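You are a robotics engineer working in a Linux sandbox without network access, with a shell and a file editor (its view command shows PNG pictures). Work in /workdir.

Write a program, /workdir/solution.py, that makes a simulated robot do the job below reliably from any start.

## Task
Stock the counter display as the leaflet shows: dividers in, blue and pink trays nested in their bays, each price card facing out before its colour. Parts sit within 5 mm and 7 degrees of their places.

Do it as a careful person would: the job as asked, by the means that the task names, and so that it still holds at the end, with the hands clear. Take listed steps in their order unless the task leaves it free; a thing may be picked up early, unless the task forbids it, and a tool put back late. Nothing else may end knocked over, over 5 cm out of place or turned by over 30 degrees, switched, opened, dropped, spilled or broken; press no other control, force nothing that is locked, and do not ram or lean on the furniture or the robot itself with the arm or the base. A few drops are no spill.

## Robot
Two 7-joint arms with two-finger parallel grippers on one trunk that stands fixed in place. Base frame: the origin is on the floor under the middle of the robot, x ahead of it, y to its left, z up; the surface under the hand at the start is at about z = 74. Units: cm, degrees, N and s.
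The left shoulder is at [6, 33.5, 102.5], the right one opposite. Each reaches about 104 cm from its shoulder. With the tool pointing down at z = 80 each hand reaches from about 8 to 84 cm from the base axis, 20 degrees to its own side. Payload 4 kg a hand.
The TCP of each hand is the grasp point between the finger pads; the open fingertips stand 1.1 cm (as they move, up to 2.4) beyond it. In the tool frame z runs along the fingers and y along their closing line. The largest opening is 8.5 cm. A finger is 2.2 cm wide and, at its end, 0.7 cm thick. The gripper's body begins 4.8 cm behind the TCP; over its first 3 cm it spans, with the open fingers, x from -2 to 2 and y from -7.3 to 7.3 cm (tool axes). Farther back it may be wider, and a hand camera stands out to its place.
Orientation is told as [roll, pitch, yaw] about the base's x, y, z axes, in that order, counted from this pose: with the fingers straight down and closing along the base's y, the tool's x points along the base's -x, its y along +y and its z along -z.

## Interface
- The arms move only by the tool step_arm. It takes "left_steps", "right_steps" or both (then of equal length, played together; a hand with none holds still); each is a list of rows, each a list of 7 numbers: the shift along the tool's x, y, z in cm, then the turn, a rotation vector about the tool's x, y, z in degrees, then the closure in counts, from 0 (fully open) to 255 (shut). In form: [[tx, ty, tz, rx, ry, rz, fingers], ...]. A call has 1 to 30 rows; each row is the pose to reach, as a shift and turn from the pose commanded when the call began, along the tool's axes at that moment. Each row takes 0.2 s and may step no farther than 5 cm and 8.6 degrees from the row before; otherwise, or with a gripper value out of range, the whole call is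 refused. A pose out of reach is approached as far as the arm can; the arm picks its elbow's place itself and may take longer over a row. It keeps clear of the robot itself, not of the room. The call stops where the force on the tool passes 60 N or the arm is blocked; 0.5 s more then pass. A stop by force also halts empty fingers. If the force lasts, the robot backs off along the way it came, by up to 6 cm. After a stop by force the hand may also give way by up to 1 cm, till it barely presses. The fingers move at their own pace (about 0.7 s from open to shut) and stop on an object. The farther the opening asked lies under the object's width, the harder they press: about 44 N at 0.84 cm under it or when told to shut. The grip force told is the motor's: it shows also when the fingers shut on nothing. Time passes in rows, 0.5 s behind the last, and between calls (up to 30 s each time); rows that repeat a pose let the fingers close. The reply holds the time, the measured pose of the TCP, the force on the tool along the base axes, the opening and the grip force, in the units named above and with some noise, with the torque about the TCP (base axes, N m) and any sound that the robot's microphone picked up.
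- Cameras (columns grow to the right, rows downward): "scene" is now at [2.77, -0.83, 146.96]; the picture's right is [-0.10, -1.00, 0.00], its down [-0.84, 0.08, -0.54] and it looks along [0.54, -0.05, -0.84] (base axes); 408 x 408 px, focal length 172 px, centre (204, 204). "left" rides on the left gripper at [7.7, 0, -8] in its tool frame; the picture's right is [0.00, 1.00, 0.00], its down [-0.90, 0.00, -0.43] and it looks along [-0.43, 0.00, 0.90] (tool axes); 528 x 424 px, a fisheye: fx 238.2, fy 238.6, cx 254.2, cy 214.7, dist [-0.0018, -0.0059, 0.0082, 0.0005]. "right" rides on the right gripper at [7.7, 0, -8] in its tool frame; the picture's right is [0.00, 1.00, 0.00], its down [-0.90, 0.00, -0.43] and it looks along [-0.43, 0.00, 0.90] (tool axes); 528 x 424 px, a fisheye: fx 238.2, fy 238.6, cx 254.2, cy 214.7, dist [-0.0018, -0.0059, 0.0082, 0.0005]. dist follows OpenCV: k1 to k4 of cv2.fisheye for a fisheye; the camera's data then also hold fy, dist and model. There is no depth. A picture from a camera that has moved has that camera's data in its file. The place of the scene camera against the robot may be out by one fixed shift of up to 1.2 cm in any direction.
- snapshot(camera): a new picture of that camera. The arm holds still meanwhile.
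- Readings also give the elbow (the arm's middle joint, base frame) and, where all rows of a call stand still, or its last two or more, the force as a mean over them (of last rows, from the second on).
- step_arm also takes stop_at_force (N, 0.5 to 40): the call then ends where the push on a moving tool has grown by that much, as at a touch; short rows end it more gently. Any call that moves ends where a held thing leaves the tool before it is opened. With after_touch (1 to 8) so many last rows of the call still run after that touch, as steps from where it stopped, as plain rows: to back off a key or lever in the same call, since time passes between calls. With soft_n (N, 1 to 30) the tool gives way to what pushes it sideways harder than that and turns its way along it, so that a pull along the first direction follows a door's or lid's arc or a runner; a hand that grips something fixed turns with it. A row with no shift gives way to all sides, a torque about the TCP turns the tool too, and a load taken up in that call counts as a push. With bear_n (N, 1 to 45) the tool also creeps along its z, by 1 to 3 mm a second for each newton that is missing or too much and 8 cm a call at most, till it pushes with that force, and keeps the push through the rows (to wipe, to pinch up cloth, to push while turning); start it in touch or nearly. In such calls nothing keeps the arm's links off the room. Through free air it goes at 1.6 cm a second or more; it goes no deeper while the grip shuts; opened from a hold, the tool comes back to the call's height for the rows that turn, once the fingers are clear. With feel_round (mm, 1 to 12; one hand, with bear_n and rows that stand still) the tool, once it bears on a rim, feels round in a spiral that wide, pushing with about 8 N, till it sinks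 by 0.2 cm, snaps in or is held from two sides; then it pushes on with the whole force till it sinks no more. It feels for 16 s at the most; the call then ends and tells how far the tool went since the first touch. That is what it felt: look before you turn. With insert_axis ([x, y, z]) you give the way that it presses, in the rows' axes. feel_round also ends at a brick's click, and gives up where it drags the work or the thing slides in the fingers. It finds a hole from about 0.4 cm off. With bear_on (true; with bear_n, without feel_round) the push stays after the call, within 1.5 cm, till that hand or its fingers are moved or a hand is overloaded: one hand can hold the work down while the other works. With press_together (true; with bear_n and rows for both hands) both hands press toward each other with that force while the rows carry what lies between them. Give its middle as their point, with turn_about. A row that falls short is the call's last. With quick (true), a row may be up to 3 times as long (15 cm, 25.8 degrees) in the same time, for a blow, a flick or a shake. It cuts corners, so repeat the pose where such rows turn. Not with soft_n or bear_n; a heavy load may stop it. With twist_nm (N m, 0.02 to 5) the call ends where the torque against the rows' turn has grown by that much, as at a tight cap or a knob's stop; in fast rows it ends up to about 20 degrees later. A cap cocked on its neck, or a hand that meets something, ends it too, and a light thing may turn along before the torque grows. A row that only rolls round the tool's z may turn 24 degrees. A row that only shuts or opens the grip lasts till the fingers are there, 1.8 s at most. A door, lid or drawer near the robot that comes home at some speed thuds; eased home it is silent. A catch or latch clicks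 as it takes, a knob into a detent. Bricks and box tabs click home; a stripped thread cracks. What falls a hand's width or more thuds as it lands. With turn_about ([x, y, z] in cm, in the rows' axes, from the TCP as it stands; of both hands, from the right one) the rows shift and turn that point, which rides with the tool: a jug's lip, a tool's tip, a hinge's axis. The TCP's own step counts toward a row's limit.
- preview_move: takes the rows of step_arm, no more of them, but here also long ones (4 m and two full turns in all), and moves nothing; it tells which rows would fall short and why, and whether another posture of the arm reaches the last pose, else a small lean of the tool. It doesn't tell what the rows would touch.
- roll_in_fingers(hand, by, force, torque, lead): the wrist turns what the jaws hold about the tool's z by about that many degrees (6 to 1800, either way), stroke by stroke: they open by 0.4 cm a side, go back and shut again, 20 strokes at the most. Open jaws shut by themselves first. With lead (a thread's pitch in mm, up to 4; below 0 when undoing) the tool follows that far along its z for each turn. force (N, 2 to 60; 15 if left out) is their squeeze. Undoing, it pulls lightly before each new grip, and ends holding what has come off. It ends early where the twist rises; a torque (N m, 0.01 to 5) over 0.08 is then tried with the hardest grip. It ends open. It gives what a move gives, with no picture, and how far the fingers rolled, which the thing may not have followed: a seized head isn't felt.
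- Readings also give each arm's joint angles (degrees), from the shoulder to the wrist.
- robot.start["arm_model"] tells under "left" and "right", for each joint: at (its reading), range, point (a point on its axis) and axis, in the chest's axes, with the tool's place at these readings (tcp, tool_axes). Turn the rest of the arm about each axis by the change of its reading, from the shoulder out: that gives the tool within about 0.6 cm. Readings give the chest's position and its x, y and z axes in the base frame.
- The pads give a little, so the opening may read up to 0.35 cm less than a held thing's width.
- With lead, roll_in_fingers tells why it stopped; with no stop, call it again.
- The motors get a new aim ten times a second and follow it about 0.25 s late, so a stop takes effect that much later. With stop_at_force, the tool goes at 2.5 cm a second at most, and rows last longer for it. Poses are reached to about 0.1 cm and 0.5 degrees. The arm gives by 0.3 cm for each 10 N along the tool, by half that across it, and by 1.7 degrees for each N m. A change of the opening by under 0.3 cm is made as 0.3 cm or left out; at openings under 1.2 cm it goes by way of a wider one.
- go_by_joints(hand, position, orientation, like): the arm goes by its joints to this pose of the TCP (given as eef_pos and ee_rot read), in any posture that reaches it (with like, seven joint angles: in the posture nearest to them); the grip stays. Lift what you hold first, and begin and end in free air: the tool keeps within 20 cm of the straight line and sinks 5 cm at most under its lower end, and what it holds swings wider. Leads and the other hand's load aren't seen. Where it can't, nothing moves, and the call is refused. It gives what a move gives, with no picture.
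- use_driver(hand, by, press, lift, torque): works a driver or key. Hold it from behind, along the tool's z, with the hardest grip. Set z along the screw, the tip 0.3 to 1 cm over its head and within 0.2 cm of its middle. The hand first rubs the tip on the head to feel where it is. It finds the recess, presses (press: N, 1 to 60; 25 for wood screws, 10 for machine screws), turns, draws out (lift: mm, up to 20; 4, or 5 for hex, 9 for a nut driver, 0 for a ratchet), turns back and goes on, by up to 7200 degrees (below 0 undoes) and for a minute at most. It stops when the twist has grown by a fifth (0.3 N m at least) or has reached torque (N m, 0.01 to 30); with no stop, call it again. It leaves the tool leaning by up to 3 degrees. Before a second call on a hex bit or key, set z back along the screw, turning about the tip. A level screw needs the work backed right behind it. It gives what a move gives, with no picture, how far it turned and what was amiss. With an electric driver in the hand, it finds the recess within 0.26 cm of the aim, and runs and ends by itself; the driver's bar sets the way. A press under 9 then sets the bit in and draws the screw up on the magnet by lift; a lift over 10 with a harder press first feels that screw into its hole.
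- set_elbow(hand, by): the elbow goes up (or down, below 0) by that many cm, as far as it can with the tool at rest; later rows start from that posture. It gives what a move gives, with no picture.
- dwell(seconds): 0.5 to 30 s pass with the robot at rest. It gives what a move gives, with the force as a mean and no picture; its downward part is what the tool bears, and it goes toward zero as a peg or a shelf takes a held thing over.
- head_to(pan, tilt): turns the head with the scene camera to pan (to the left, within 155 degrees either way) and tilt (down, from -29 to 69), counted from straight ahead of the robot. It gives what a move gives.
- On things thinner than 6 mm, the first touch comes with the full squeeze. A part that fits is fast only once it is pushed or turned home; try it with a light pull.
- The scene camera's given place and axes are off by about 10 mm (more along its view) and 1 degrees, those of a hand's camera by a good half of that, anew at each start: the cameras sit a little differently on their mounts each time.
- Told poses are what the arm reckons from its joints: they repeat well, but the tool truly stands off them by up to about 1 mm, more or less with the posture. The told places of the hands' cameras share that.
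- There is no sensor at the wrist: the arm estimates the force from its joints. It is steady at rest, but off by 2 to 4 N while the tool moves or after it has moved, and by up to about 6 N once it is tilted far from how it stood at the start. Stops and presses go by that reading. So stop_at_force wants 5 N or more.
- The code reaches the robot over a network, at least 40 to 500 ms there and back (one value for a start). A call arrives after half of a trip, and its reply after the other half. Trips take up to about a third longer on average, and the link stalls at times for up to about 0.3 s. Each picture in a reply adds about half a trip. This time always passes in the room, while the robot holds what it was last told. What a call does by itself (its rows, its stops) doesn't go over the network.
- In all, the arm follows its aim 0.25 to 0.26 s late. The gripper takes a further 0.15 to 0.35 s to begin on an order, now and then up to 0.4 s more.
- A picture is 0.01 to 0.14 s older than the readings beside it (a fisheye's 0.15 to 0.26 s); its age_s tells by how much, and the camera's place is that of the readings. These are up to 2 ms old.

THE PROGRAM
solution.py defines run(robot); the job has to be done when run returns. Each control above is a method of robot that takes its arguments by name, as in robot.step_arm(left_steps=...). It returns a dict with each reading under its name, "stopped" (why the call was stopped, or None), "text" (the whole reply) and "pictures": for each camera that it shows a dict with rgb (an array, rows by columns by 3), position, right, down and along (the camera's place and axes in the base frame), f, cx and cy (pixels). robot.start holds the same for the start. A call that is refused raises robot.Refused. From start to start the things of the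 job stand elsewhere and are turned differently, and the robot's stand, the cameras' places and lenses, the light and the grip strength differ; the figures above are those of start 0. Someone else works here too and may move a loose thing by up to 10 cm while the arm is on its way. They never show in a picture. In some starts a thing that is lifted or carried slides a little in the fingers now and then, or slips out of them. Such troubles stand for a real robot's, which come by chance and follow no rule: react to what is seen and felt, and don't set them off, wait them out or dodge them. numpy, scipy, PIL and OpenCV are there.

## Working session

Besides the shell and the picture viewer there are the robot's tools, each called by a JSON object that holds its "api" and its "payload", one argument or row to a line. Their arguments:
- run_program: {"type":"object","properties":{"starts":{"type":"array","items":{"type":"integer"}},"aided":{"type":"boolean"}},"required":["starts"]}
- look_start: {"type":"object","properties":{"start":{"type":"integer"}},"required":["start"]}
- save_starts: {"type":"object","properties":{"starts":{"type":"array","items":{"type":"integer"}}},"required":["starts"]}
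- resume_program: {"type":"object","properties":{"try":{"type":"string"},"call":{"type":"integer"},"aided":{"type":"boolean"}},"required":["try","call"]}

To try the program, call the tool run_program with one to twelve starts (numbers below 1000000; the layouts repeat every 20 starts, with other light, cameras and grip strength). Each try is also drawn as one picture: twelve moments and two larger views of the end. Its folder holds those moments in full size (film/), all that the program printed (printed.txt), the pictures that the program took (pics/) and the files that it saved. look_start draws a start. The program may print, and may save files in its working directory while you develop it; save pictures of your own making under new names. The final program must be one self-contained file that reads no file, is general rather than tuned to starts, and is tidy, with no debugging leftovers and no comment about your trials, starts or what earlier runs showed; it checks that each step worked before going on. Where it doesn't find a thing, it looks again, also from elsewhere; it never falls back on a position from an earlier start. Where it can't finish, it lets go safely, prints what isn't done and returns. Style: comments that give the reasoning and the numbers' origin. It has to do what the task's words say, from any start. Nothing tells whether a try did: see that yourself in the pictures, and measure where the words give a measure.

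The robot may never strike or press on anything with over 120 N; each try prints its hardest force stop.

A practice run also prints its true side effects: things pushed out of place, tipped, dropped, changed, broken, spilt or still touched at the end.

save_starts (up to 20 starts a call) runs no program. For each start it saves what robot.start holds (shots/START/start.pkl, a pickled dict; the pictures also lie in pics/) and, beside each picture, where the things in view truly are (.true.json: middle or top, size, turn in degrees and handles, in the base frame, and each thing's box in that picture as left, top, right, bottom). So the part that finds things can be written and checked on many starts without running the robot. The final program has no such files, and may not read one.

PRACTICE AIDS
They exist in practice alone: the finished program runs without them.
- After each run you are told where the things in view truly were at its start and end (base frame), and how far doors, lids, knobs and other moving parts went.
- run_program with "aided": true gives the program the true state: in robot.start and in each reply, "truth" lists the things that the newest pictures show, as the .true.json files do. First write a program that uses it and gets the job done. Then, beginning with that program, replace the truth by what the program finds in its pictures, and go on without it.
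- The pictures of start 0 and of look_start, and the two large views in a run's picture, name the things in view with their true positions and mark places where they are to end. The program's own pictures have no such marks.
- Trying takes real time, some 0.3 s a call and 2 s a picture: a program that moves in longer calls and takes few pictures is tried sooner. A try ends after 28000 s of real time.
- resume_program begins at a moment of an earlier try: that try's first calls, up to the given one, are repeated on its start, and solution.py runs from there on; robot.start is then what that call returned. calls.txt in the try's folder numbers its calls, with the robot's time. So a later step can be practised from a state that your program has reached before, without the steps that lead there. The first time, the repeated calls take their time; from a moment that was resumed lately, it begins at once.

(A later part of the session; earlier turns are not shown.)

```bash
cd /workdir; cat runs/009_start1/log.txt | cut -c1-220
```

```text
 16    36  calibrate True display[ 58.02 -11.98  73.98   0.    -0.     0.04] [array([-0.8 , -0.27, -0.81, -0.31, -0.28,  0.04]), array([ 0.18,  0.1 ,  0.02,  0.2 , -0.21,  0.22])]
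 38    93  calibrate True display[ 58.03 -11.98  73.98  -0.    -0.01  -0.02] [array([-0.79, -0.39, -0.79, -0.43, -0.33,  0.02]), array([ 0.11,  0.1 ,  0.06,  0.24, -0.13,  0.27])]
 38    93  refit divider[ 43.21 -18.77  74.     0.05   0.12 101.28] 8 share 0.96 true-est [-0.02 -0.03  0.  ] yaw 101.0 tilt 0
 38    93  refit divider[35.75  8.43 74.01  0.01  0.01 71.11] 8 share 0.85 true-est [-0.05 -0.03 -0.01] yaw 71.0 tilt 0
 38    93  refit divider[ 34.88 -18.29  74.     0.15   0.16  91.58] 8 share 0.87 true-est [ 0.01 -0.01 -0.  ] yaw -88.0 tilt 0
 38    93  refit blue tray[ 63.93 -34.71  74.    -0.15   0.16 178.02] 8 share 0.96 true-est [-0.03  0.01  0.05] yaw -92.0 tilt 0
 38    93  refit blue tray[ 38.25 -54.7   73.99  -0.03  -0.06  86.78] 8 share 0.95 true-est [0.06 0.01 0.06] yaw 177.0 tilt 0
 38    93  refit blue tray[49.53 31.21 73.97  0.02  0.06 13.82] 8 share 0.99 true-est [-0.03 -0.01  0.08] yaw 104.0 tilt 0
 38    93  refit blue tray[73.67 12.97 73.98  0.01 -0.07  7.42] 8 share 0.94 true-est [-0.07  0.03  0.07] yaw -83.0 tilt 0
 38    93  refit pink tray[ 45.71 -37.46  73.99  -0.22   0.04  11.5 ] 8 share 0.94 true-est [-0.01 -0.04  0.06] yaw -78.0 tilt 0
 38    93  refit pink tray[50.   15.46 73.98 -0.11 -0.04  7.65] 8 share 0.89 true-est [ 0.   -0.06  0.07] yaw -82.0 tilt 0
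 38    93  refit pink tray[ 76.59  30.03  73.98  -0.05   0.11 149.8 ] 8 share 0.97 true-est [ 0.01 -0.04  0.07] yaw 60.0 tilt 0
 46   123  refit block[ 62.76 -48.31  73.98   0.     0.   -49.45] 3 share 0.12 true-est [ 0.14 -0.99  0.02] yaw -68.0 tilt 0
 46   123  refit block[ 63.26 -48.35  73.98  -0.    -0.    37.97] 3 share 0.21 true-est [-0.36 -0.95  0.02] yaw -68.0 tilt 0
 46   123  refit blue card[ 65.15 -48.36  74.79  -0.04   0.55  21.62] 3 share 0.74 true-est [ 0.03 -0.04  0.01] yaw -68.0 tilt 0
 46   123  refit blue card[  65.12  -48.38   74.79   -1.41   -0.14 -158.35] 3 share 0.69 true-est [ 0.04 -0.03  0.01] yaw -68.0 tilt 0
 46   123  refit pink card[ 60.59 -50.21  74.8    0.18  -0.81  21.76] 3 share 0.73 true-est [ 0.04  0.02 -0.  ] yaw -68.0 tilt 0
 46   123  refit pink card[  60.56  -50.22   74.8     0.55    0.12 -158.22] 3 share 0.55 true-est [ 0.05  0.03 -0.  ] yaw -68.0 tilt 0
 46   123  fill place[  0.  -12.8   2.2] ()
 46   123    choose (divider[ 43.21 -18.77  74.     0.05   0.12 101.28], right, 0, [ 58.02 -24.78  80.58])
 48   129    refit divider[ 43.23 -18.75  74.    -0.03   0.01 101.3 ] 1 share 1.00 true-est [-0.03 -0.05 -0.  ] yaw 101.0 tilt 0
 52   137    shift True off [-0.01  0.03  0.02  0.   -0.    0.  ] z 7.02 F [-0.9 -2.3 -1.8] open 0.26 j [112.1  -5.3  41.3 -94. ]
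 56   151    shift True off [ 0.07  0.05  0.01 -0.1  -0.01 -0.28] z 5.41 F [ 0.  -2.3  0.4] open 0.26 j [ 86.2  11.6  52.8 -18.3]
 58   151    held: slide [ 0.   -0.05  0.07  1.39  0.04  0.05] display [-0.02  0.01  0.02 -0.04] share 0.82 194 true-est [ 0.05 -0.06  0.08] yaw 180.0 tilt 0
 59   153    shift True off [ 0.   -0.02 -0.02 -0.1   0.23  0.01] z 4.20 F [ 0.7 -2.2  0. ] open 0.26 j [ 86.6  12.8  51.5 -19.5]
 61   153    held: slide [-0.03  0.01 -0.11 -1.25  0.2   0.1 ] display [ 0.    0.    0.02 -0.03] share 0.90 213 true-est [0.04 0.01 0.01] yaw -180.0 tilt 1
 62   156    shift True off [ 0.01 -0.02  0.02  0.05  0.14 -0.06] z 3.86 F [ 0.5 -1.3  0.1] open 0.26 j [ 86.7  12.2  51.  -18.6]
 63   158    shift True off [-0.04  0.04  0.19  0.05  0.14 -0.06] z 2.28 F [-0.2 -1.4  2. ] open 0.26 j [ 87.3  12.4  48.9 -18.7]
 67   162    refit divider[ 58.07 -24.8   76.16   0.11  -0.11 179.97] 2 share 0.94 true-est [0.03 0.01 0.04] yaw -180.0 tilt 0
 67   162  filled [(np.float64(0.1053065789581443), np.float64(0.12233361689035431))]
 67   162  fill place[0.  0.  2.2] ()
 67   162    choose (divider[ 34.88 -18.29  74.     0.15   0.16  91.58], right, 0, [ 58.01 -11.97  80.62])
 71   175    refit divider[ 34.96 -18.28  74.     0.01   0.02  91.64] 1 share 1.00 true-est [-0.06 -0.02 -0.  ] yaw -88.0 tilt 0
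 75   183    shift True off [ 0.04  0.03  0.06  0.    0.   -0.  ] z 7.06 F [-2.  -1.7  0.1] open 0.26 j [ 125.    -5.2   35.7 -109.6]
 80   204    shift True off [-0.01  0.05  0.05  0.1   0.01  0.09] z 5.49 F [ 1.1 -1.3 -1.8] open 0.26 j [ 76.9  49.   70.1 124.8]
 82   204    held: slide [-0.04  0.02  0.01 -0.06  0.1   0.18] display [ 0.   -0.01  0.01  0.07] share 0.79 187 true-est [-0.04 -0.01 -0.06] yaw 180.0 tilt 0
 83   206    shift True off [ 0.03  0.03 -0.02  0.16  0.12 -0.26] z 4.22 F [-0.1 -0.3 -0.8] open 0.26 j [ 77.6  49.6  68.7 124.4]
 85   206    held: slide [-0.01  0.03 -0.05  0.04 -0.19 -0.07] display [0.01 0.03 0.02 0.  ] share 0.76 179 true-est [-0.07 -0.07 -0.05] yaw 180.0 tilt 0
 86   209    shift True off [-0.03 -0.04  0.06  0.11 -0.07 -0.19] z 3.92 F [-0.1 -0.1 -0.3] open 0.26 j [ 78.   49.8  68.2 124.1]
 87   211      !! stopped in row 9 (right hand): the force on the tool changed by as much as was asked; the commanded pose now lies on the row's line, as far along as the tool got []
 87   211    shift False off [ 0.07 -0.    0.2   0.11 -0.17 -0.19] z 2.31 F [-0.9 -1.5  1.5] open 0.26 j [ 78.6  50.8  66.5 123.5]
 91   215    refit divider[ 58.02 -12.01  76.18  -0.13  -0.02  -0.17] 2 share 0.95 true-est [-0.02 -0.    0.02] yaw 180.0 tilt 0
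 91   215  filled [(np.float64(0.09444938189314654), np.float64(0.19890354463081847))]
 91   215  fill place[ 0.  12.8  2.2] ()
 91   215    choose (divider[35.75  8.43 74.01  0.01  0.01 71.11], left, 0, [58.02  0.86 80.65])
 95   231    refit divider[35.8   8.41 74.01  0.02  0.01 71.09] 1 share 1.00 true-est [-0.1  -0.01 -0.01] yaw 71.0 tilt 0
 99   239    shift True off [-0.03  0.04 -0.02  0.    0.    0.  ] z 6.98 F [-0.2 -0.1 -0.8] open 0.26 j [113.3  16.1  41.6  53.5]
103   253    shift True off [ 0.04 -0.02 -0.01  0.1  -0.08 -0.08] z 5.46 F [-1.2  0.3 -0.7] open 0.26 j [ 63.6  33.6  69.2 128.6]
105   253    held: slide [-0.02  0.   -0.03  0.04 -0.01 -0.07] display [ 0.04 -0.05 -0.03 -0.03] share 0.59 143 true-est [-0.08 -0.03 -0.07] yaw 0.0 tilt 0
106   255    shift True off [ 0.01 -0.02 -0.05  0.06 -0.09  0.02] z 4.19 F [-1.2  1.8  0.4] open 0.26 j [ 64.4  34.   67.7 128.2]
108   255    held: slide [ 0.01  0.   -0.01  0.23  0.01  0.06] display [-0.    0.01  0.    0.01] share 0.63 153 true-est [-0.06  0.01 -0.08] yaw 0.0 tilt 0
109   258    shift True off [-0.   -0.03 -0.03 -0.16 -0.09 -0.05] z 3.82 F [-0.2  1.9 -0.1] open 0.26 j [ 64.6  34.1  67.3 128.1]
110   260    shift True off [-0.   -0.02  0.16 -0.16 -0.09 -0.05] z 2.26 F [-0.9  1.7  4.1] open 0.26 j [ 65.2  34.6  65.6 127.7]
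114   265    refit divider[58.01  0.81 76.21 -0.07  0.07 -0.16] 2 share 0.85 true-est [-0.02 -0.01 -0.01] yaw 0.0 tilt 0
114   265  filled [(np.float64(0.04939470369365979), np.float64(0.15974097235894752))]
114   265  fill place[0.  6.4 2.2] ()
114   265    choose (blue tray[ 38.25 -54.7   73.99  -0.03  -0.06  86.78], right, 0, [50.03 -5.57 80.48])
117   276    refit blue tray[ 38.19 -54.74  73.99  -0.04  -0.    86.89] 1 share 0.96 true-est [0.11 0.04 0.06] yaw 177.0 tilt 0
118   279    !! stopped in row 2 (right hand): the arm was blocked; the commanded pose is now the measured one []
121   286    shift True off [ 0.    0.07  0.   -0.1  -0.1  -0.1 ] z 7.00 F [ 0.7 -3.1 -2.2] open 0.4 j [  84.6  -22.    75.8 -115.9]
124   300    shift True off [-0.08 -0.06 -0.   -0.1   0.02 -0.16] z 9.24 F [-1.6 -0.2 -0.9] open 0.4 j [110.6  76.1  49.3 -15.1]
125   300    held: slide [-0.01 -0.02 -0.29  1.53 -0.25 -0.15] display [-0.09  0.02  0.01  0.02] share 0.75 112 true-est [-0.06 -0.05  0.19] yaw 90.0 tilt 2
126   302    shift True off [-0.11  0.06 -0.03  0.11  0.24  0.03] z 7.62 F [-2.  -0.2 -1.4] open 0.4 j [112.8  82.   47.5 -21.4]
127   307    shift True off [-0.02  0.01  0.04  0.01 -0.16  0.03] z 2.49 F [-1.1 -0.6 -1.8] open 0.4 j [115.   93.1  46.2 -32.8]
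130   311    refit blue tray[57.87 -5.51 76.15  0.38 -0.08  0.35] 1 share 0.79 true-est [ 0.03 -0.08  0.1 ] yaw 90.0 tilt 0
130   311  filled [(np.float64(0.13347768420605982), np.float64(0.5273127671191966))]
130   311  fill place[ 0.  -6.4  2.2] ()
130   311    choose (pink tray[50.   15.46 73.98 -0.11 -0.04  7.65], left, 7, [ 49.94 -18.36  80.49])
133   321    refit pink tray[49.97 15.38 74.   -0.02 -0.07  7.67] 1 share 0.97 true-est [0.03 0.02 0.05] yaw -82.0 tilt 0
137   330    shift True off [-0.05  0.01 -0.05 -0.    0.2   0.  ] z 6.95 F [-0.5 -0.6  0.5] open 0.4 j [131.7  75.5  24.  -31.5]
140   339    shift True off [ 0.05  0.    0.    0.2  -0.08 -0.08] z 9.25 F [-1.3 -1.   1.7] open 0.4 j [69.4 50.3 57.9  1.8]
141   339    held: slide [ 0.16 -0.    0.04 -1.89 -1.01 -0.39] display [ 0.08 -0.02  0.01 -0.03] share 0.75 117 true-est [-0.05  0.08  0.01] yaw -90.0 tilt 2
142   341    shift True off [-0.08 -0.02 -0.08  0.29  0.11  0.09] z 7.58 F [ 0.8 -1.5  1.7] open 0.4 j [73.  53.2 53.8 -2.2]
143   347    shift True off [ 0.03  0.02  0.11 -0.01  0.01  0.09] z 2.22 F [-0.6 -0.8  3.9] open 0.4 j [75.2 56.1 48.1 -7.3]
146   351    refit pink tray[ 58.11 -18.3   76.14  -0.26  -0.37  -1.1 ] 1 share 0.83 true-est [ 0.01 -0.01  0.11] yaw -91.0 tilt 0
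146   351  filled [(np.float64(0.1469819014021937), np.float64(1.1342436137266274))]
146   351  fill place[0.  6.4 2.8] ()
146   351    choose (blue tray[49.53 31.21 73.97  0.02  0.06 13.82], left, 21, [50.03 -5.57 81.09])
150   364    refit blue tray[49.52 31.2  73.98 -0.04  0.08 13.81] 1 share 0.99 true-est [-0.03 -0.    0.07] yaw 104.0 tilt 0
154   372    shift True off [ 0.01  0.04 -0.02  0.   -0.1  -0.1 ] z 6.98 F [ 0.2 -0.4 -2.3] open 0.4 j [ 52.  -14.9  97.7 -93.8]
157   382    shift True off [ 0.03  0.01  0.01  0.3  -0.22  0.16] z 9.86 F [-0.3 -1.1  0.1] open 0.4 j [94.5 54.6 44.8 -2.9]
158   382    held: slide [ 0.18  0.01  0.   -1.97 -0.67  0.1 ] display [-0.04  0.02 -0.03  0.04] share 0.75 115 true-est [-0.03  0.    0.09] yaw -90.0 tilt 2
159   384    shift True off [ 0.03 -0.04 -0.02 -0.22  0.01 -0.14] z 8.21 F [-0.9 -1.1 -0.1] open 0.4 j [97.8 59.7 41.1 -9.2]
160   389      !! stopped in row 19 (left hand): the force on the tool changed by as much as was asked; the commanded pose now lies on the row's line, as far along as the tool got []
160   389    shift False off [ 0.01  0.02  0.53 -0.32 -0.09 -0.14] z 3.75 F [-0.2 -1.   1.7] open 0.4 j [ 99.3  65.1  36.5 -16.3]
161   392    shift True off [ 0.01 -0.04  0.01  0.28  0.31 -0.14] z 8.63 F [ 0.3 -0.2 -1.5] open 0.4 j [98.3 59.8 40.5 -9.6]
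162   392    held: slide [ 0.07 -0.02  0.03  0.07 -0.13 -0.17] display [ 0.02 -0.02  0.   -0.01] share 0.78 124 true-est [-0.03  0.05  0.04] yaw -90.0 tilt 1
163   394    shift True off [ 0.02 -0.03  0.04  0.25  0.38  0.09] z 8.27 F [ 0.1  0.8 -0.7] open 0.4 j [ 98.5  60.2  40.1 -10.1]
164   398      !! stopped in row 19 (left hand): the force on the tool changed by as much as was asked; the commanded pose now lies on the row's line, as far along as the tool got []
164   398    shift False off [ 0.01  0.03  0.53  0.15 -0.12  0.18] z 3.76 F [-0.9 -0.7  2.2] open 0.4 j [ 99.6  64.8  35.8 -16.2]
165   401    shift True off [ 0.02 -0.08 -0.07  0.15 -0.12  0.18] z 8.56 F [-0.2 -0.9  0.8] open 0.4 j [97.9 58.7 40.7 -8.3]
166   401    held: slide [-0.02 -0.03 -0.03 -0.02  0.1  -0.01] display [ 0.02 -0.    0.01 -0.02] share 0.81 128 true-est [-0.03  0.09  0.07] yaw -90.0 tilt 1
167   402    shift True off [-0.03 -0.04  0.02  0.04  0.16 -0.14] z 8.26 F [ 0.5 -0.5 -0.2] open 0.4 j [98.1 59.6 40.2 -9. ]
168   407      !! stopped in row 19 (left hand): the force on the tool changed by as much as was asked; the commanded pose now lies on the row's line, as far along as the tool got []
168   407    shift False off [-0.07 -0.    0.58  0.04  0.16 -0.14] z 3.82 F [ 0.6 -0.8  1.2] open 0.4 j [ 99.8  65.1  35.5 -16.3]
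169   410    shift True off [ 0.01  0.03  0.06  0.04  0.16 -0.24] z 8.70 F [ 0.3 -0.8 -0.6] open 0.4 j [97.9 58.8 40.6 -8.3]
170   410    held: slide [ 0.01  0.03 -0.02 -0.14 -0.09  0.01] display [-0.03 -0.02 -0.02 -0.01] share 0.78 122 true-est [-0.    0.02  0.09] yaw -91.0 tilt 1
171   411    shift True off [ 0.01  0.    0.01 -0.04  0.02 -0.2 ] z 8.23 F [-0.8 -1.2  1. ] open 0.4 j [98.1 59.3 40.1 -8.9]
172   416      !! stopped in row 20 (left hand): the force on the tool changed by as much as was asked; the commanded pose now lies on the row's line, as far along as the tool got []
172   416    shift False off [ 0.05  0.07  0.6   0.06  0.12 -0.1 ] z 3.82 F [2.  0.5 1.6] open 0.4 j [100.   65.1  35.1 -16.7]
173   419    shift True off [-0.02  0.01 -0.    0.06  0.22 -0.1 ] z 8.62 F [-1.6  0.1 -1.7] open 0.4 j [98.1 58.9 40.1 -8.6]
174   419    held: slide [ 0.01 -0.01  0.01 -0.03 -0.   -0.04] display [ 0.   -0.01  0.02  0.01] share 0.79 125 true-est [-0.06  0.02  0.06] yaw -91.0 tilt 1
175   421    shift True off [-0.04  0.05 -0.    0.08  0.09 -0.08] z 8.24 F [-1.4 -0.3 -0.8] open 0.4 j [98.2 59.3 39.7 -9.1]
176   425      !! stopped in row 19 (left hand): the force on the tool changed by as much as was asked; the commanded pose now lies on the row's line, as far along as the tool got []
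176   425    shift False off [ 0.03  0.02  0.57  0.08  0.09 -0.08] z 3.81 F [0.3 0.1 2.8] open 0.4 j [100.   64.8  34.9 -16.5]
176   425  fill RAISED Trouble('the blue tray does not go into its place')
176   425  cpu 21.391230294
```

```bash
cd /workdir && ls && wc -l src/*.py && cat build.sh
```

```text
__pycache__
build.sh
dev.py
fit1.pkl
fit2.pkl
mont.py
off.py
old
pics
runs
shots
solution.py
src
start0
t10.py
t11.py
t12.py
t13.py
t14.py
t5.py
t6.py
t7.py
t8.py
t9.py
tail_dev.py
tail_survey.py
truth.py
v
   59 src/a_geometry.py
  227 src/b_vision.py
   78 src/c_models.py
   72 src/d_search.py
  149 src/e_arm.py
   75 src/f_room.py
   77 src/g_parts.py
  158 src/h_survey.py
  159 src/i_job.py
   11 src/z_run.py
 1065 total
#!/bin/bash
# usage: build.sh [dev]  -> solution.py (dev appends the logging tail)
cd /workdir; cat src/[a-z]_*.py ${1:+tail_dev.py} > solution.py; python3 -m py_compile solution.py
```

```bash
cd /workdir && cat src/a_geometry.py src/b_vision.py
```

```text
import itertools

import cv2
import numpy as np
from numpy.lib.stride_tricks import sliding_window_view
from scipy.ndimage import gaussian_filter1d
from scipy.spatial import ConvexHull
from scipy.spatial.transform import Rotation

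inv = np.linalg.inv
norm = np.linalg.norm


# ---------------------------------------------------------------- poses (4 x 4 matrices; cm and degrees)

def pose(xyz=(0, 0, 0), turn=(0, 0, 0)):
    """The pose with this origin and this rotation vector."""
    T = np.eye(4)
    T[:3, :3] = Rotation.from_rotvec(np.asarray(turn, float), degrees=True).as_matrix()
    T[:3, 3] = xyz
    return T


def flat(x, y, z, yaw=0.0):
    return pose((x, y, z), (0, 0, yaw))


def shifted(T, by):
    """T moved along the base's axes."""
    return pose(by) @ T


def six(T):
    """Shift and rotation vector of a pose."""
    return np.r_[T[:3, 3], Rotation.from_matrix(T[:3, :3]).as_rotvec(degrees=True)]


def apply(T, points):
    return np.asarray(points, float) @ T[:3, :3].T + T[:3, 3]


def carried(poses, points):
    """The points at each of the poses (poses x points x 3)."""
    return np.einsum("nij,mj->nmi", poses[:, :3, :3], points) + poses[:, None, :3, 3]


def heading(T):
    return np.degrees(np.arctan2(T[1, 0], T[0, 0]))


def wrap(angle, period=360.0):
    return (angle + period / 2) % period - period / 2


def unit(v):
    return v / (norm(v, axis=-1, keepdims=True) + 1e-12)


DOWN = np.diag([-1.0, 1.0, -1.0, 1.0])      # the tool's axes at orientation [0, 0, 0]


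# ---------------------------------------------------------------- models and their fit to pictures

# Colours of level faces in the pictures, averaged over different lights.
TINTS = {"table": (98, 82, 70), "grey": (152, 150, 145), "blue": (116, 160, 177), "pink": (202, 138, 150),
         "green": (70, 110, 82), "wood": (135, 105, 76)}
UNKNOWN = (np.nan,) * 3      # colour of solids that only hide things


class Solid:
    """A convex, evenly coloured piece of a model."""

    def __init__(self, corners, colour):
        self.corners, self.colour = np.array(corners, float), np.array(colour, float)
        planes = ConvexHull(self.corners).equations
        self.planes = planes[np.unique(planes.round(5) + 0.0, axis=0, return_index=True)[1]]
        self.centre = self.corners.mean(0)
        self.radius = norm(self.corners - self.centre, axis=1).max()

    def edges(self):
        on = abs(self.corners @ self.planes[:, :3].T + self.planes[:, 3]) < 1e-4
        return [self.corners[[i, j]] for i, j in itertools.combinations(range(len(on)), 2) if (on[i] & on[j]).sum() > 1]


def box(xs, ys, zs, colour):
    return Solid(list(itertools.product(xs, ys, zs)), colour)


def edge_samples(solids, spacing):
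    """Points spaced along the solids' edges, and the edges' directions there."""
    samples = {}
    for a, b in (edge for solid in solids for edge in solid.edges()):
        count = int(norm(b - a) / spacing + 0.5)
        for k in range(count):
            point = a + (b - a) * (k + 0.5) / count
            samples[tuple(point.round(2))] = (point, unit(b - a))
    return np.array(list(samples.values())).transpose(1, 0, 2)


class Shape:
    """Solids for matching with pictures, and coarser hulls for keeping clear of things."""

    def __init__(self, solids, spacing, hulls=None):
        self.solids, self.hulls = solids, hulls or solids
        self.points, self.tangents = edge_samples(solids, spacing)
        self.outline = np.vstack([edge_samples(self.hulls, 2.0)[0], *(hull.corners for hull in self.hulls)])


class Body:
    """A shape at a pose."""

    def __init__(self, shape, T, name=""):
        self.shape, self.T, self.name = shape, T, name


def cast(bodies, origin, rays):
    """Distance to the first solid along each ray and its colour there. Upright faces get about 60 % of the light."""
    depth = np.full(len(rays), np.inf)
    colour = np.full((len(rays), 3), TINTS["table"], float)
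    for body in bodies:
        start, local = apply(inv(body.T), origin), rays @ body.T[:3, :3]
        for solid in body.shape.solids:
            to = solid.centre - start
            near = np.flatnonzero((to @ to - (local @ to) ** 2 < solid.radius ** 2) & (local @ to > -solid.radius))
            slope = local[near] @ solid.planes[:, :3].T + 1e-12
            t = -(solid.planes[:, :3] @ start + solid.planes[:, 3]) / slope
            entering = np.where(slope < 0, t, -np.inf)
            enter = entering.max(1)
            hit = (enter < np.where(slope > 0, t, np.inf).min(1)) & (enter > 0) & (enter < depth[near])
            up = solid.planes[:, :3] @ body.T[2, :3]
            depth[near[hit]] = enter[hit]
            colour[near[hit]] = np.outer(0.6 + 0.4 * up[entering[hit].argmax(1)], solid.colour)
    return depth, colour


class View:
    """A picture with its camera. `hiding` holds the bodies of the robot that are in its way."""

    def __init__(self, picture, arm=None):
        self.rgb = picture["rgb"].astype(np.float32)
        self.focal = np.array([picture["f"], picture.get("fy", picture["f"])])
        self.centre = np.array([picture["cx"], picture["cy"]])
        self.lens = picture.get("dist")
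        self.told = pose(picture["position"])
        axes = np.array([picture["right"], picture["down"], picture["along"]]).T
        self.told[:3, :3] = Rotation.from_matrix(axes).as_matrix()
        self.arm, self.hiding, self.tints = arm, [], None
        self.T = self.told @ arm.mount if arm else self.told

    def bent(self, angle):
        return angle * np.polyval([*self.lens[::-1], 1], angle ** 2)

    def project(self, points):
        p = apply(inv(self.T), points)
        off = norm(p[..., :2], axis=-1, keepdims=True) + 1e-12
        angle = np.minimum(np.arctan2(off, p[..., 2:]), 1.4)
        return self.centre + self.focal * p[..., :2] / off * (np.tan(angle) if self.lens is None else self.bent(angle))

    def rays(self, pixels):
        p = (pixels - self.centre) / self.focal
        off = norm(p, axis=-1, keepdims=True) + 1e-12
        angle = np.arctan(off) if self.lens is None else off * off / self.bent(off)
        return np.concatenate([np.sin(angle) * p / off, np.cos(angle)], -1) @ self.T[:3, :3].T

    def shows(self, pixels, margin=3):
        """Which pixels lie in the picture; a fisheye's image circle is 250 px in radius."""
        inside = ((pixels > margin) & (pixels < np.array(self.rgb.shape[1::-1]) - 1 - margin)).all(-1)
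        return inside if self.lens is None else inside & (norm(pixels - self.centre, axis=-1) < 246 - margin)


def sample(image, pixels):
    pixels = pixels.astype(np.float32)
    return cv2.remap(image, pixels[..., 0], pixels[..., 1], cv2.INTER_LINEAR, borderMode=cv2.BORDER_REPLICATE)


class Matches:
    """For each edge point of a body that a view should show: how well the picture fits at each shift across the edge.

    The colours across the edge are predicted by casting rays at the models, so close parallel edges (a plate is
    3 px thick) are matched as one pattern. Slopes of colour are compared, which makes the light's level irrelevant.
    """

    def __init__(self, view, body, scene, reach):
        self.view, self.body = view, body
        scene, eye = [body, *(other for other in scene if other is not body), *view.hiding], view.T[:3, 3]
        points, tangents = apply(body.T, body.shape.points), body.shape.tangents @ body.T[:3, :3].T
        pixels = view.project(points)
        along = (view.project(points + 0.01 * tangents) - pixels) / 0.01
        distance = norm(points - eye, axis=1)
        keep = view.shows(pixels, 6) & (norm(along, axis=1) * distance > 0.3 * view.focal[0])
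        keep[keep] = cast(scene, eye, unit(points[keep] - eye))[0] > distance[keep] - 0.05
        self.index = np.flatnonzero(keep)
        points, pixels, along = points[keep], pixels[keep], unit(along[keep])
        across = along[:, ::-1] * [1, -1]

        pitch = 0.5 if reach <= 5 else 1.0                          # px between the samples of a profile
        offsets = (np.arange(-11, 11) + 0.5) * pitch
        rays = view.rays(pixels[:, None] + offsets[:, None] * across[:, None]).reshape(-1, 3)
        model = cast(scene, eye, rays)[1].reshape(len(points), len(offsets), 3)
        keep = norm(np.diff(model, axis=1)[:, 10], axis=1) > 12     # an edge needs contrast, and known colours
        keep &= np.isfinite(model).all((1, 2))
        self.index, self.points = self.index[keep], points[keep]
        pixels, along, across, model = pixels[keep], along[keep], across[keep], model[keep]

        extra = int(reach / pitch)
        self.shifts = np.arange(-extra, extra + 1) * pitch
        self.score = np.zeros((len(pixels), len(self.shifts)))
        self.gradient = np.stack([((view.project(self.points + 0.01 * axis) - pixels) * across).sum(1) / 0.01
                                  for axis in np.eye(3)], 1)        # px across the edge for each cm
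        if not len(pixels):
            return
        offsets = (np.arange(-11 - extra, 11 + extra) + 0.5) * pitch
        line = pixels[:, None] + offsets[:, None] * across[:, None]
        seen = np.mean([sample(view.rgb, line + k * along[:, None]) for k in (-2, -1, 0, 1, 2)], axis=0)
        seen = gaussian_filter1d(np.diff(seen, axis=1), 1.0 if pitch < 1 else 1.5, axis=1)
        model = gaussian_filter1d(np.diff(model, axis=1), 2.0, axis=1, mode="constant")
        window = np.exp(-0.5 * (np.arange(-10, 11) / 4.5) ** 2)
        seen = sliding_window_view(seen, 21, axis=1)
        model_power = np.einsum("nwc,w->n", model ** 2, window)[:, None]
        seen_power = np.einsum("nscw,w->ns", seen ** 2, window)
        floor = 0.02 * model_power + 4.0                            # keeps grain and faint texture from scoring
        self.score = np.einsum("nscw,nwc,w->ns", seen, model, window) / np.sqrt(model_power * (seen_power + floor))

    def nearest(self, expected, spread):
        """Shift and score of the best peak near the expected shifts."""
        left, middle, right = self.score[:, :-2], self.score[:, 1:-1], self.score[:, 2:]
        peak = (middle >= left) & (middle > right) & (middle > 0.5)
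        shifts = self.shifts[1:-1] + (self.shifts[1] - self.shifts[0]) * np.where(
            peak, 0.5 * (right - left) / (2 * middle - left - right + 1e-9), 0)
        merit = peak * middle * np.exp(-0.5 * ((shifts - expected[:, None]) / spread) ** 2)
        best = np.arange(len(merit)), merit.argmax(1)
        return shifts[best], (peak * middle)[best]

    def agreeing(self):
        """Which of the edge points the picture shows where the model has them."""
        shift, score = self.nearest(np.zeros(len(self.score)), 1.5)
        return (abs(shift) < 1.2) & (score > 0.55)


class Free:
    """Six unknowns of a fit: bodies or views shift and turn together by them, each in a frame of its own.

    sigma (3 x cm, 3 x degrees) says how far that is likely to be.
    """

    def __init__(self, sigma, things, frames=None):
        self.sigma, self.things = np.array(sigma, float), things
        self.frames = frames or [thing.T for thing in things]
        self.value = np.zeros(6)

    def slopes(self, matches):
        for thing, frame in zip(self.things, self.frames):
            if thing is matches.view or thing is matches.body:
                lever = np.cross(matches.points - frame[:3, 3], matches.gradient)
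                slopes = np.hstack([matches.gradient @ frame[:3, :3], np.radians(lever @ frame[:3, :3])])
                return slopes if thing is matches.body else -slopes
        return np.zeros((len(matches.points), 6))

    def step(self, by):
        self.value = self.value + by
        for thing, frame in zip(self.things, self.frames):
            thing.T = frame @ pose(by[:3], by[3:]) @ inv(frame) @ thing.T


def fit(views, bodies, scene, unknowns, reaches=(10, 4, 3)):
    """Moves the unknowns till the bodies' edges lie on those in the pictures; each round searches `reach` px."""
    stiffness = np.concatenate([free.sigma for free in unknowns]) ** -2.0
    for reach in reaches:
        matches = [Matches(view, body, [*bodies, *(b for b in scene if b not in bodies)], reach)
                   for view in views for body in bodies]
        slopes = [np.hstack([free.slopes(m) for free in unknowns]) for m in matches]
        J, so_far = np.vstack(slopes), np.concatenate([free.value for free in unknowns])
        change = np.zeros(len(so_far))
        for spread in np.geomspace(reach, reach / 4, 6):
            shift, score = np.hstack([m.nearest(s @ change, spread) for m, s in zip(matches, slopes)])
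            weight = 2.0 * score ** 4 / (1 + (2 * (shift - J @ change) / spread) ** 2) ** 2 / max(1.0, spread) ** 2
            normal = J.T @ (weight[:, None] * J) + np.diag(stiffness)
            change = np.linalg.solve(normal, J.T @ (weight * shift) - stiffness * so_far)
        for free, by in zip(unknowns, change.reshape(-1, 6)):
            free.step(by)


def agreement(views, body, scene):
    """The share of the body's visible edge points that the pictures confirm, and their number."""
    found = np.concatenate([Matches(view, body, scene, 3).agreeing() for view in views])
    return found.sum() / max(len(found), 8), int(found.sum())
```

```bash
cd /workdir && cat src/c_models.py src/d_search.py
```

```text
# ---------------------------------------------------------------- the things (sizes measured in close-up pictures)

DECK, RAIL = 2.2, 3.4       # heights of the display's deck and of its slotted rails
SLOTS = (-12.8, 0.0, 12.8)
BAYS = {"blue": 6.4, "pink": -6.4}      # the leaflet has blue on the left, as seen from the front
CHANNEL_X, CHANNEL_FLOOR, CHANNEL_TOP = -10.06, 0.6, 2.76       # where the cards stand
NEST = 0.6                  # rise from one nested tray to the next


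def display_shape():
    """Origin under the middle of the deck, x toward the header."""
    wall, rail, channel = (165, 163, 158), (105, 105, 108), (75, 75, 78)
    width = (-14.5, 14.5)
    header = box((9.6, 9.85), width, (0, 10), wall)
    solids = [box((-9.6, 9.6), width, (0, DECK), TINTS["grey"]), box((-9.85, -9.6), width, (0, RAIL), wall), header,
              box((9.58, 9.6), (-14.3, 14.3), (7.1, 9.9), TINTS["green"])]
    ends = [-14.5, *(y + side * 0.35 for y in SLOTS for side in (-1, 1)), 14.5]
    solids += [box(xs, ys, (DECK, RAIL), rail) for xs in ((-9.6, -8.5), (8.5, 9.6)) for ys in zip(ends[::2], ends[1::2])]
    for y in BAYS.values():
        solids.append(box((-10.45, -9.85), (y - 2.5, y + 2.5), (0.2, 1.03), channel))
        for side in (-1, 1):
            solids += [box((-10.3, -9.85), (y + side * 3.13, y + side * 3.31), (0.2, CHANNEL_TOP), channel),
                       box((-10.45, -10.3), (y + side * 2.5, y + side * 3.31), (0.2, CHANNEL_TOP), channel)]
    return Shape(solids, 0.6, [box((-10.45, 9.85), width, (0, RAIL), wall), header])


def divider_shape():
    """Origin under the middle of the foot, x along the plate."""
    outline = (9.45, 0), (9.45, 4), (9.15, 4.7), (8.45, 5)
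    plate = Solid([(side * x, y, z) for side in (-1, 1) for y in (-0.15, 0.15) for x, z in outline], (205, 203, 198))
    return Shape([plate, box((-7.5, 7.5), (-0.9, 0.9), (0, 0.2), (170, 168, 162))], 0.45)


def tray_shape(tint):
    """Origin under the middle of the floor, x along the tray. The walls slope by 28 degrees up to a bead."""
    colour = np.array(TINTS[tint])
    solids = [box((-5.8, 5.8), (-3.36, 3.36), (0, 0.15), colour)]
    ring = [(1, 1), (-1, 1), (-1, -1), (1, -1)]
    for pair in zip(ring, ring[1:] + ring[:1]):
        solids += [Solid([(sx * (x - d), sy * (y - d), z) for sx, sy in pair for d in (0, 0.2)
                          for x, y, z in ((5.8, 3.36, 0), (7.7, 5.2, 3.6))], colour),
                   Solid([(sx * (7.75 - d), sy * (5.25 - d), z) for sx, sy in pair for d in (0, 0.3) for z in (3.4, 3.7)],
                         1.1 * colour)]
    hull = Solid([(sx * x, sy * y, z) for sx, sy in ring for x, y, z in ((5.8, 3.36, 0), (7.85, 5.35, 3.7))], colour)
    return Shape(solids, 0.6, [hull])


def card_shape(tint):
    """Origin in the middle of the lower edge; the printed face looks along -x and is white below a coloured band."""
    body = box((-0.08, 0.08), (-2.85, 2.85), (0, 4.6), 1.1 * np.array(TINTS[tint]))
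    return Shape([body, box((-0.09, -0.08), (-2.85, 2.85), (0, 3.24), (235, 235, 232))], 0.25, [body])


def block_shape():
    """The wooden stand of the cards, with two slots across x."""
    wood, width = TINTS["wood"], (-3.75, 3.75)
    ribs = [box((x + side * 0.16, x + side * 1.35), width, (0.8, 2), wood) for x in (-2.5, 2.5) for side in (-1, 1)]
    return Shape([box((-3.85, 3.85), width, (0, 0.8), wood), *ribs], 0.5, [box((-3.85, 3.85), width, (0, 2), wood)])


DISPLAY, BLOCK = display_shape(), block_shape()
LEAFLET = Shape([Solid([(x + d, y, z) for d in (0, 0.3) for y in (-21, 21) for x, z in ((-4, 0), (9.7, 26.4))],
                       (190, 186, 175))], 1.0)      # an A3 board that leans back by 28 degrees
CARTON = Shape([box((-7.5, 7.5), (-15, 9.5), (0, 13), UNKNOWN)], 3.0)       # oversize: it is only placed by its colour


def gripper_shape(opening):
    """What the gripper hides from its own camera, in the tool frame. The tips draw back as the fingers open."""
    inner, tip = opening / 2, np.interp(opening, (0, 4, 8.5), (2.5, 2.3, 1.3))
    solids = [box((-3.8, 3.8), (-3.8, 3.8), (-9, -6.0), UNKNOWN)]
    for side in (-1, 1):
        pad = [(inner - 0.1, tip), (inner + 0.9, tip), (inner + 1.5, tip - 0.7), (inner + 1.5, tip - 4), (inner - 0.1, tip - 4)]
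        links = [(inner, tip - 3.9), (inner + 3.1, tip - 4.1), (7.0, -6.8), (1, -8), (0.5 * inner, tip - 6.5)]
        solids += [Solid([(x, side * y, z) for x in (-half, half) for y, z in outline], UNKNOWN)
                   for outline, half in ((pad, 1.2), (links, 1.5))]
    return Shape(solids, 3.0)


# ---------------------------------------------------------------- finding things by their colour

CELL = 0.4      # cm per cell of the maps of the table
TABLE_AREA = ((12, 108), (-80, 72))


def chroma(rgb):
    rgb = np.asarray(rgb, np.float32) + 2
    return np.log(rgb[..., [0, 2]] / rgb[..., [1]])


def tint_shares(view):
    """For each tint, how much each pixel has of it; and which pixels count (not the robot's own hand)."""
    pixels = np.stack(np.meshgrid(*(np.arange(0, n, 4) + 1.5 for n in view.rgb.shape[1::-1])), -1)
    rays = view.rays(pixels.reshape(-1, 2))
    free = view.shows(pixels) & np.isinf(cast(view.hiding, view.T[:3, 3], rays)[0]).reshape(pixels.shape[:2])
    colours = chroma(cv2.GaussianBlur(view.rgb, (0, 0), 0.7))
    # The table is the commonest colour near its usual brown, which tells the colour cast of this picture.
    below = sample(colours, pixels)[free & (rays[:, 2] < -0.5).reshape(free.shape)]
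    brown = chroma(TINTS["table"])
    for _ in range(6):
        weight = np.exp(-0.5 * ((below - brown) ** 2).sum(1) / 0.05 ** 2) + 1e-9
        brown = weight @ below / weight.sum()
    colours += chroma(TINTS["table"]) - brown
    nearness = {name: np.exp(-norm(colours - chroma(tint), axis=-1) / 0.03) for name, tint in TINTS.items()}
    total = sum(nearness.values())
    nearness["any"] = total - nearness["table"]
    free = cv2.resize(free.astype(np.float32), view.rgb.shape[1::-1])
    return {name: (free * near / total).astype(np.float32) for name, near in nearness.items()}, free


def tint_map(views, tint, points):
    """How surely each point lies in a thing of this tint: all views that show the point must show the tint there."""
    share, count = np.zeros(points.shape[:2]), np.zeros(points.shape[:2])
    for view in views:
        view.tints = view.tints or tint_shares(view)
        pixels = view.project(points)
        weight = view.shows(pixels) * unit(view.T[:3, 3] - points)[..., 2] ** 2     # steep views are seldom blocked
        share += weight * sample(view.tints[0][tint], pixels)
        count += weight * sample(view.tints[1], pixels)
    return ((share / (count + 0.05)) ** 3).astype(np.float32)


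def candidates(views, patches, table, yaws, area=TABLE_AREA, sides=((1, 0), (0, -1), (0, 1), (-1, 0))):
    """Level poses, best first, at which the patches show their tints and the strips beside them do not.

    A patch is a level rectangle about the thing's origin: (tint, height, half length in x, half length in y).
    """
    xs, ys = (np.arange(*span, CELL) for span in area)
    maps = [tint_map(views, tint, np.stack(np.meshgrid(xs, ys, table + height, indexing="ij"), -1)[:, :, 0])
            for tint, height, *_ in patches]
    best, best_yaw = np.full((len(xs), len(ys)), -1.0), np.zeros((len(xs), len(ys)))
    for yaw in yaws:
        score = 0
        for tints, (_, _, *halves) in zip(maps, patches):
            size = int((norm(halves) + 2.5) / CELL)
            local = np.stack(np.mgrid[-size:size + 1, -size:size + 1], -1) * CELL @ flat(0, 0, 0, yaw)[:2, :2]

            def mean(middle, extent):
                kernel = np.clip(0.5 + (extent - abs(local - middle)).min(-1) / CELL, 0, 1)
                return cv2.filter2D(tints, -1, kernel / kernel.sum(), borderType=cv2.BORDER_REPLICATE)

            strips = [mean(np.multiply(side, np.add(halves, 1.1)), np.where(side, 0.5, halves)) for side in sides]
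            score += mean(0, np.array(halves)) - 0.5 * (np.max(strips, 0) + np.mean(strips, 0))
        best_yaw[score > best] = yaw
        best = np.maximum(best, score)
    best = (best / len(patches)).astype(np.float32)
    peaks = np.argwhere((best == cv2.dilate(best, np.ones((9, 9)))) & (best > 0.08))
    peaks = peaks[np.argsort(-best[tuple(peaks.T)])]
    return [(best[i, j], flat(xs[i], ys[j], table, best_yaw[i, j])) for i, j in peaks]
```

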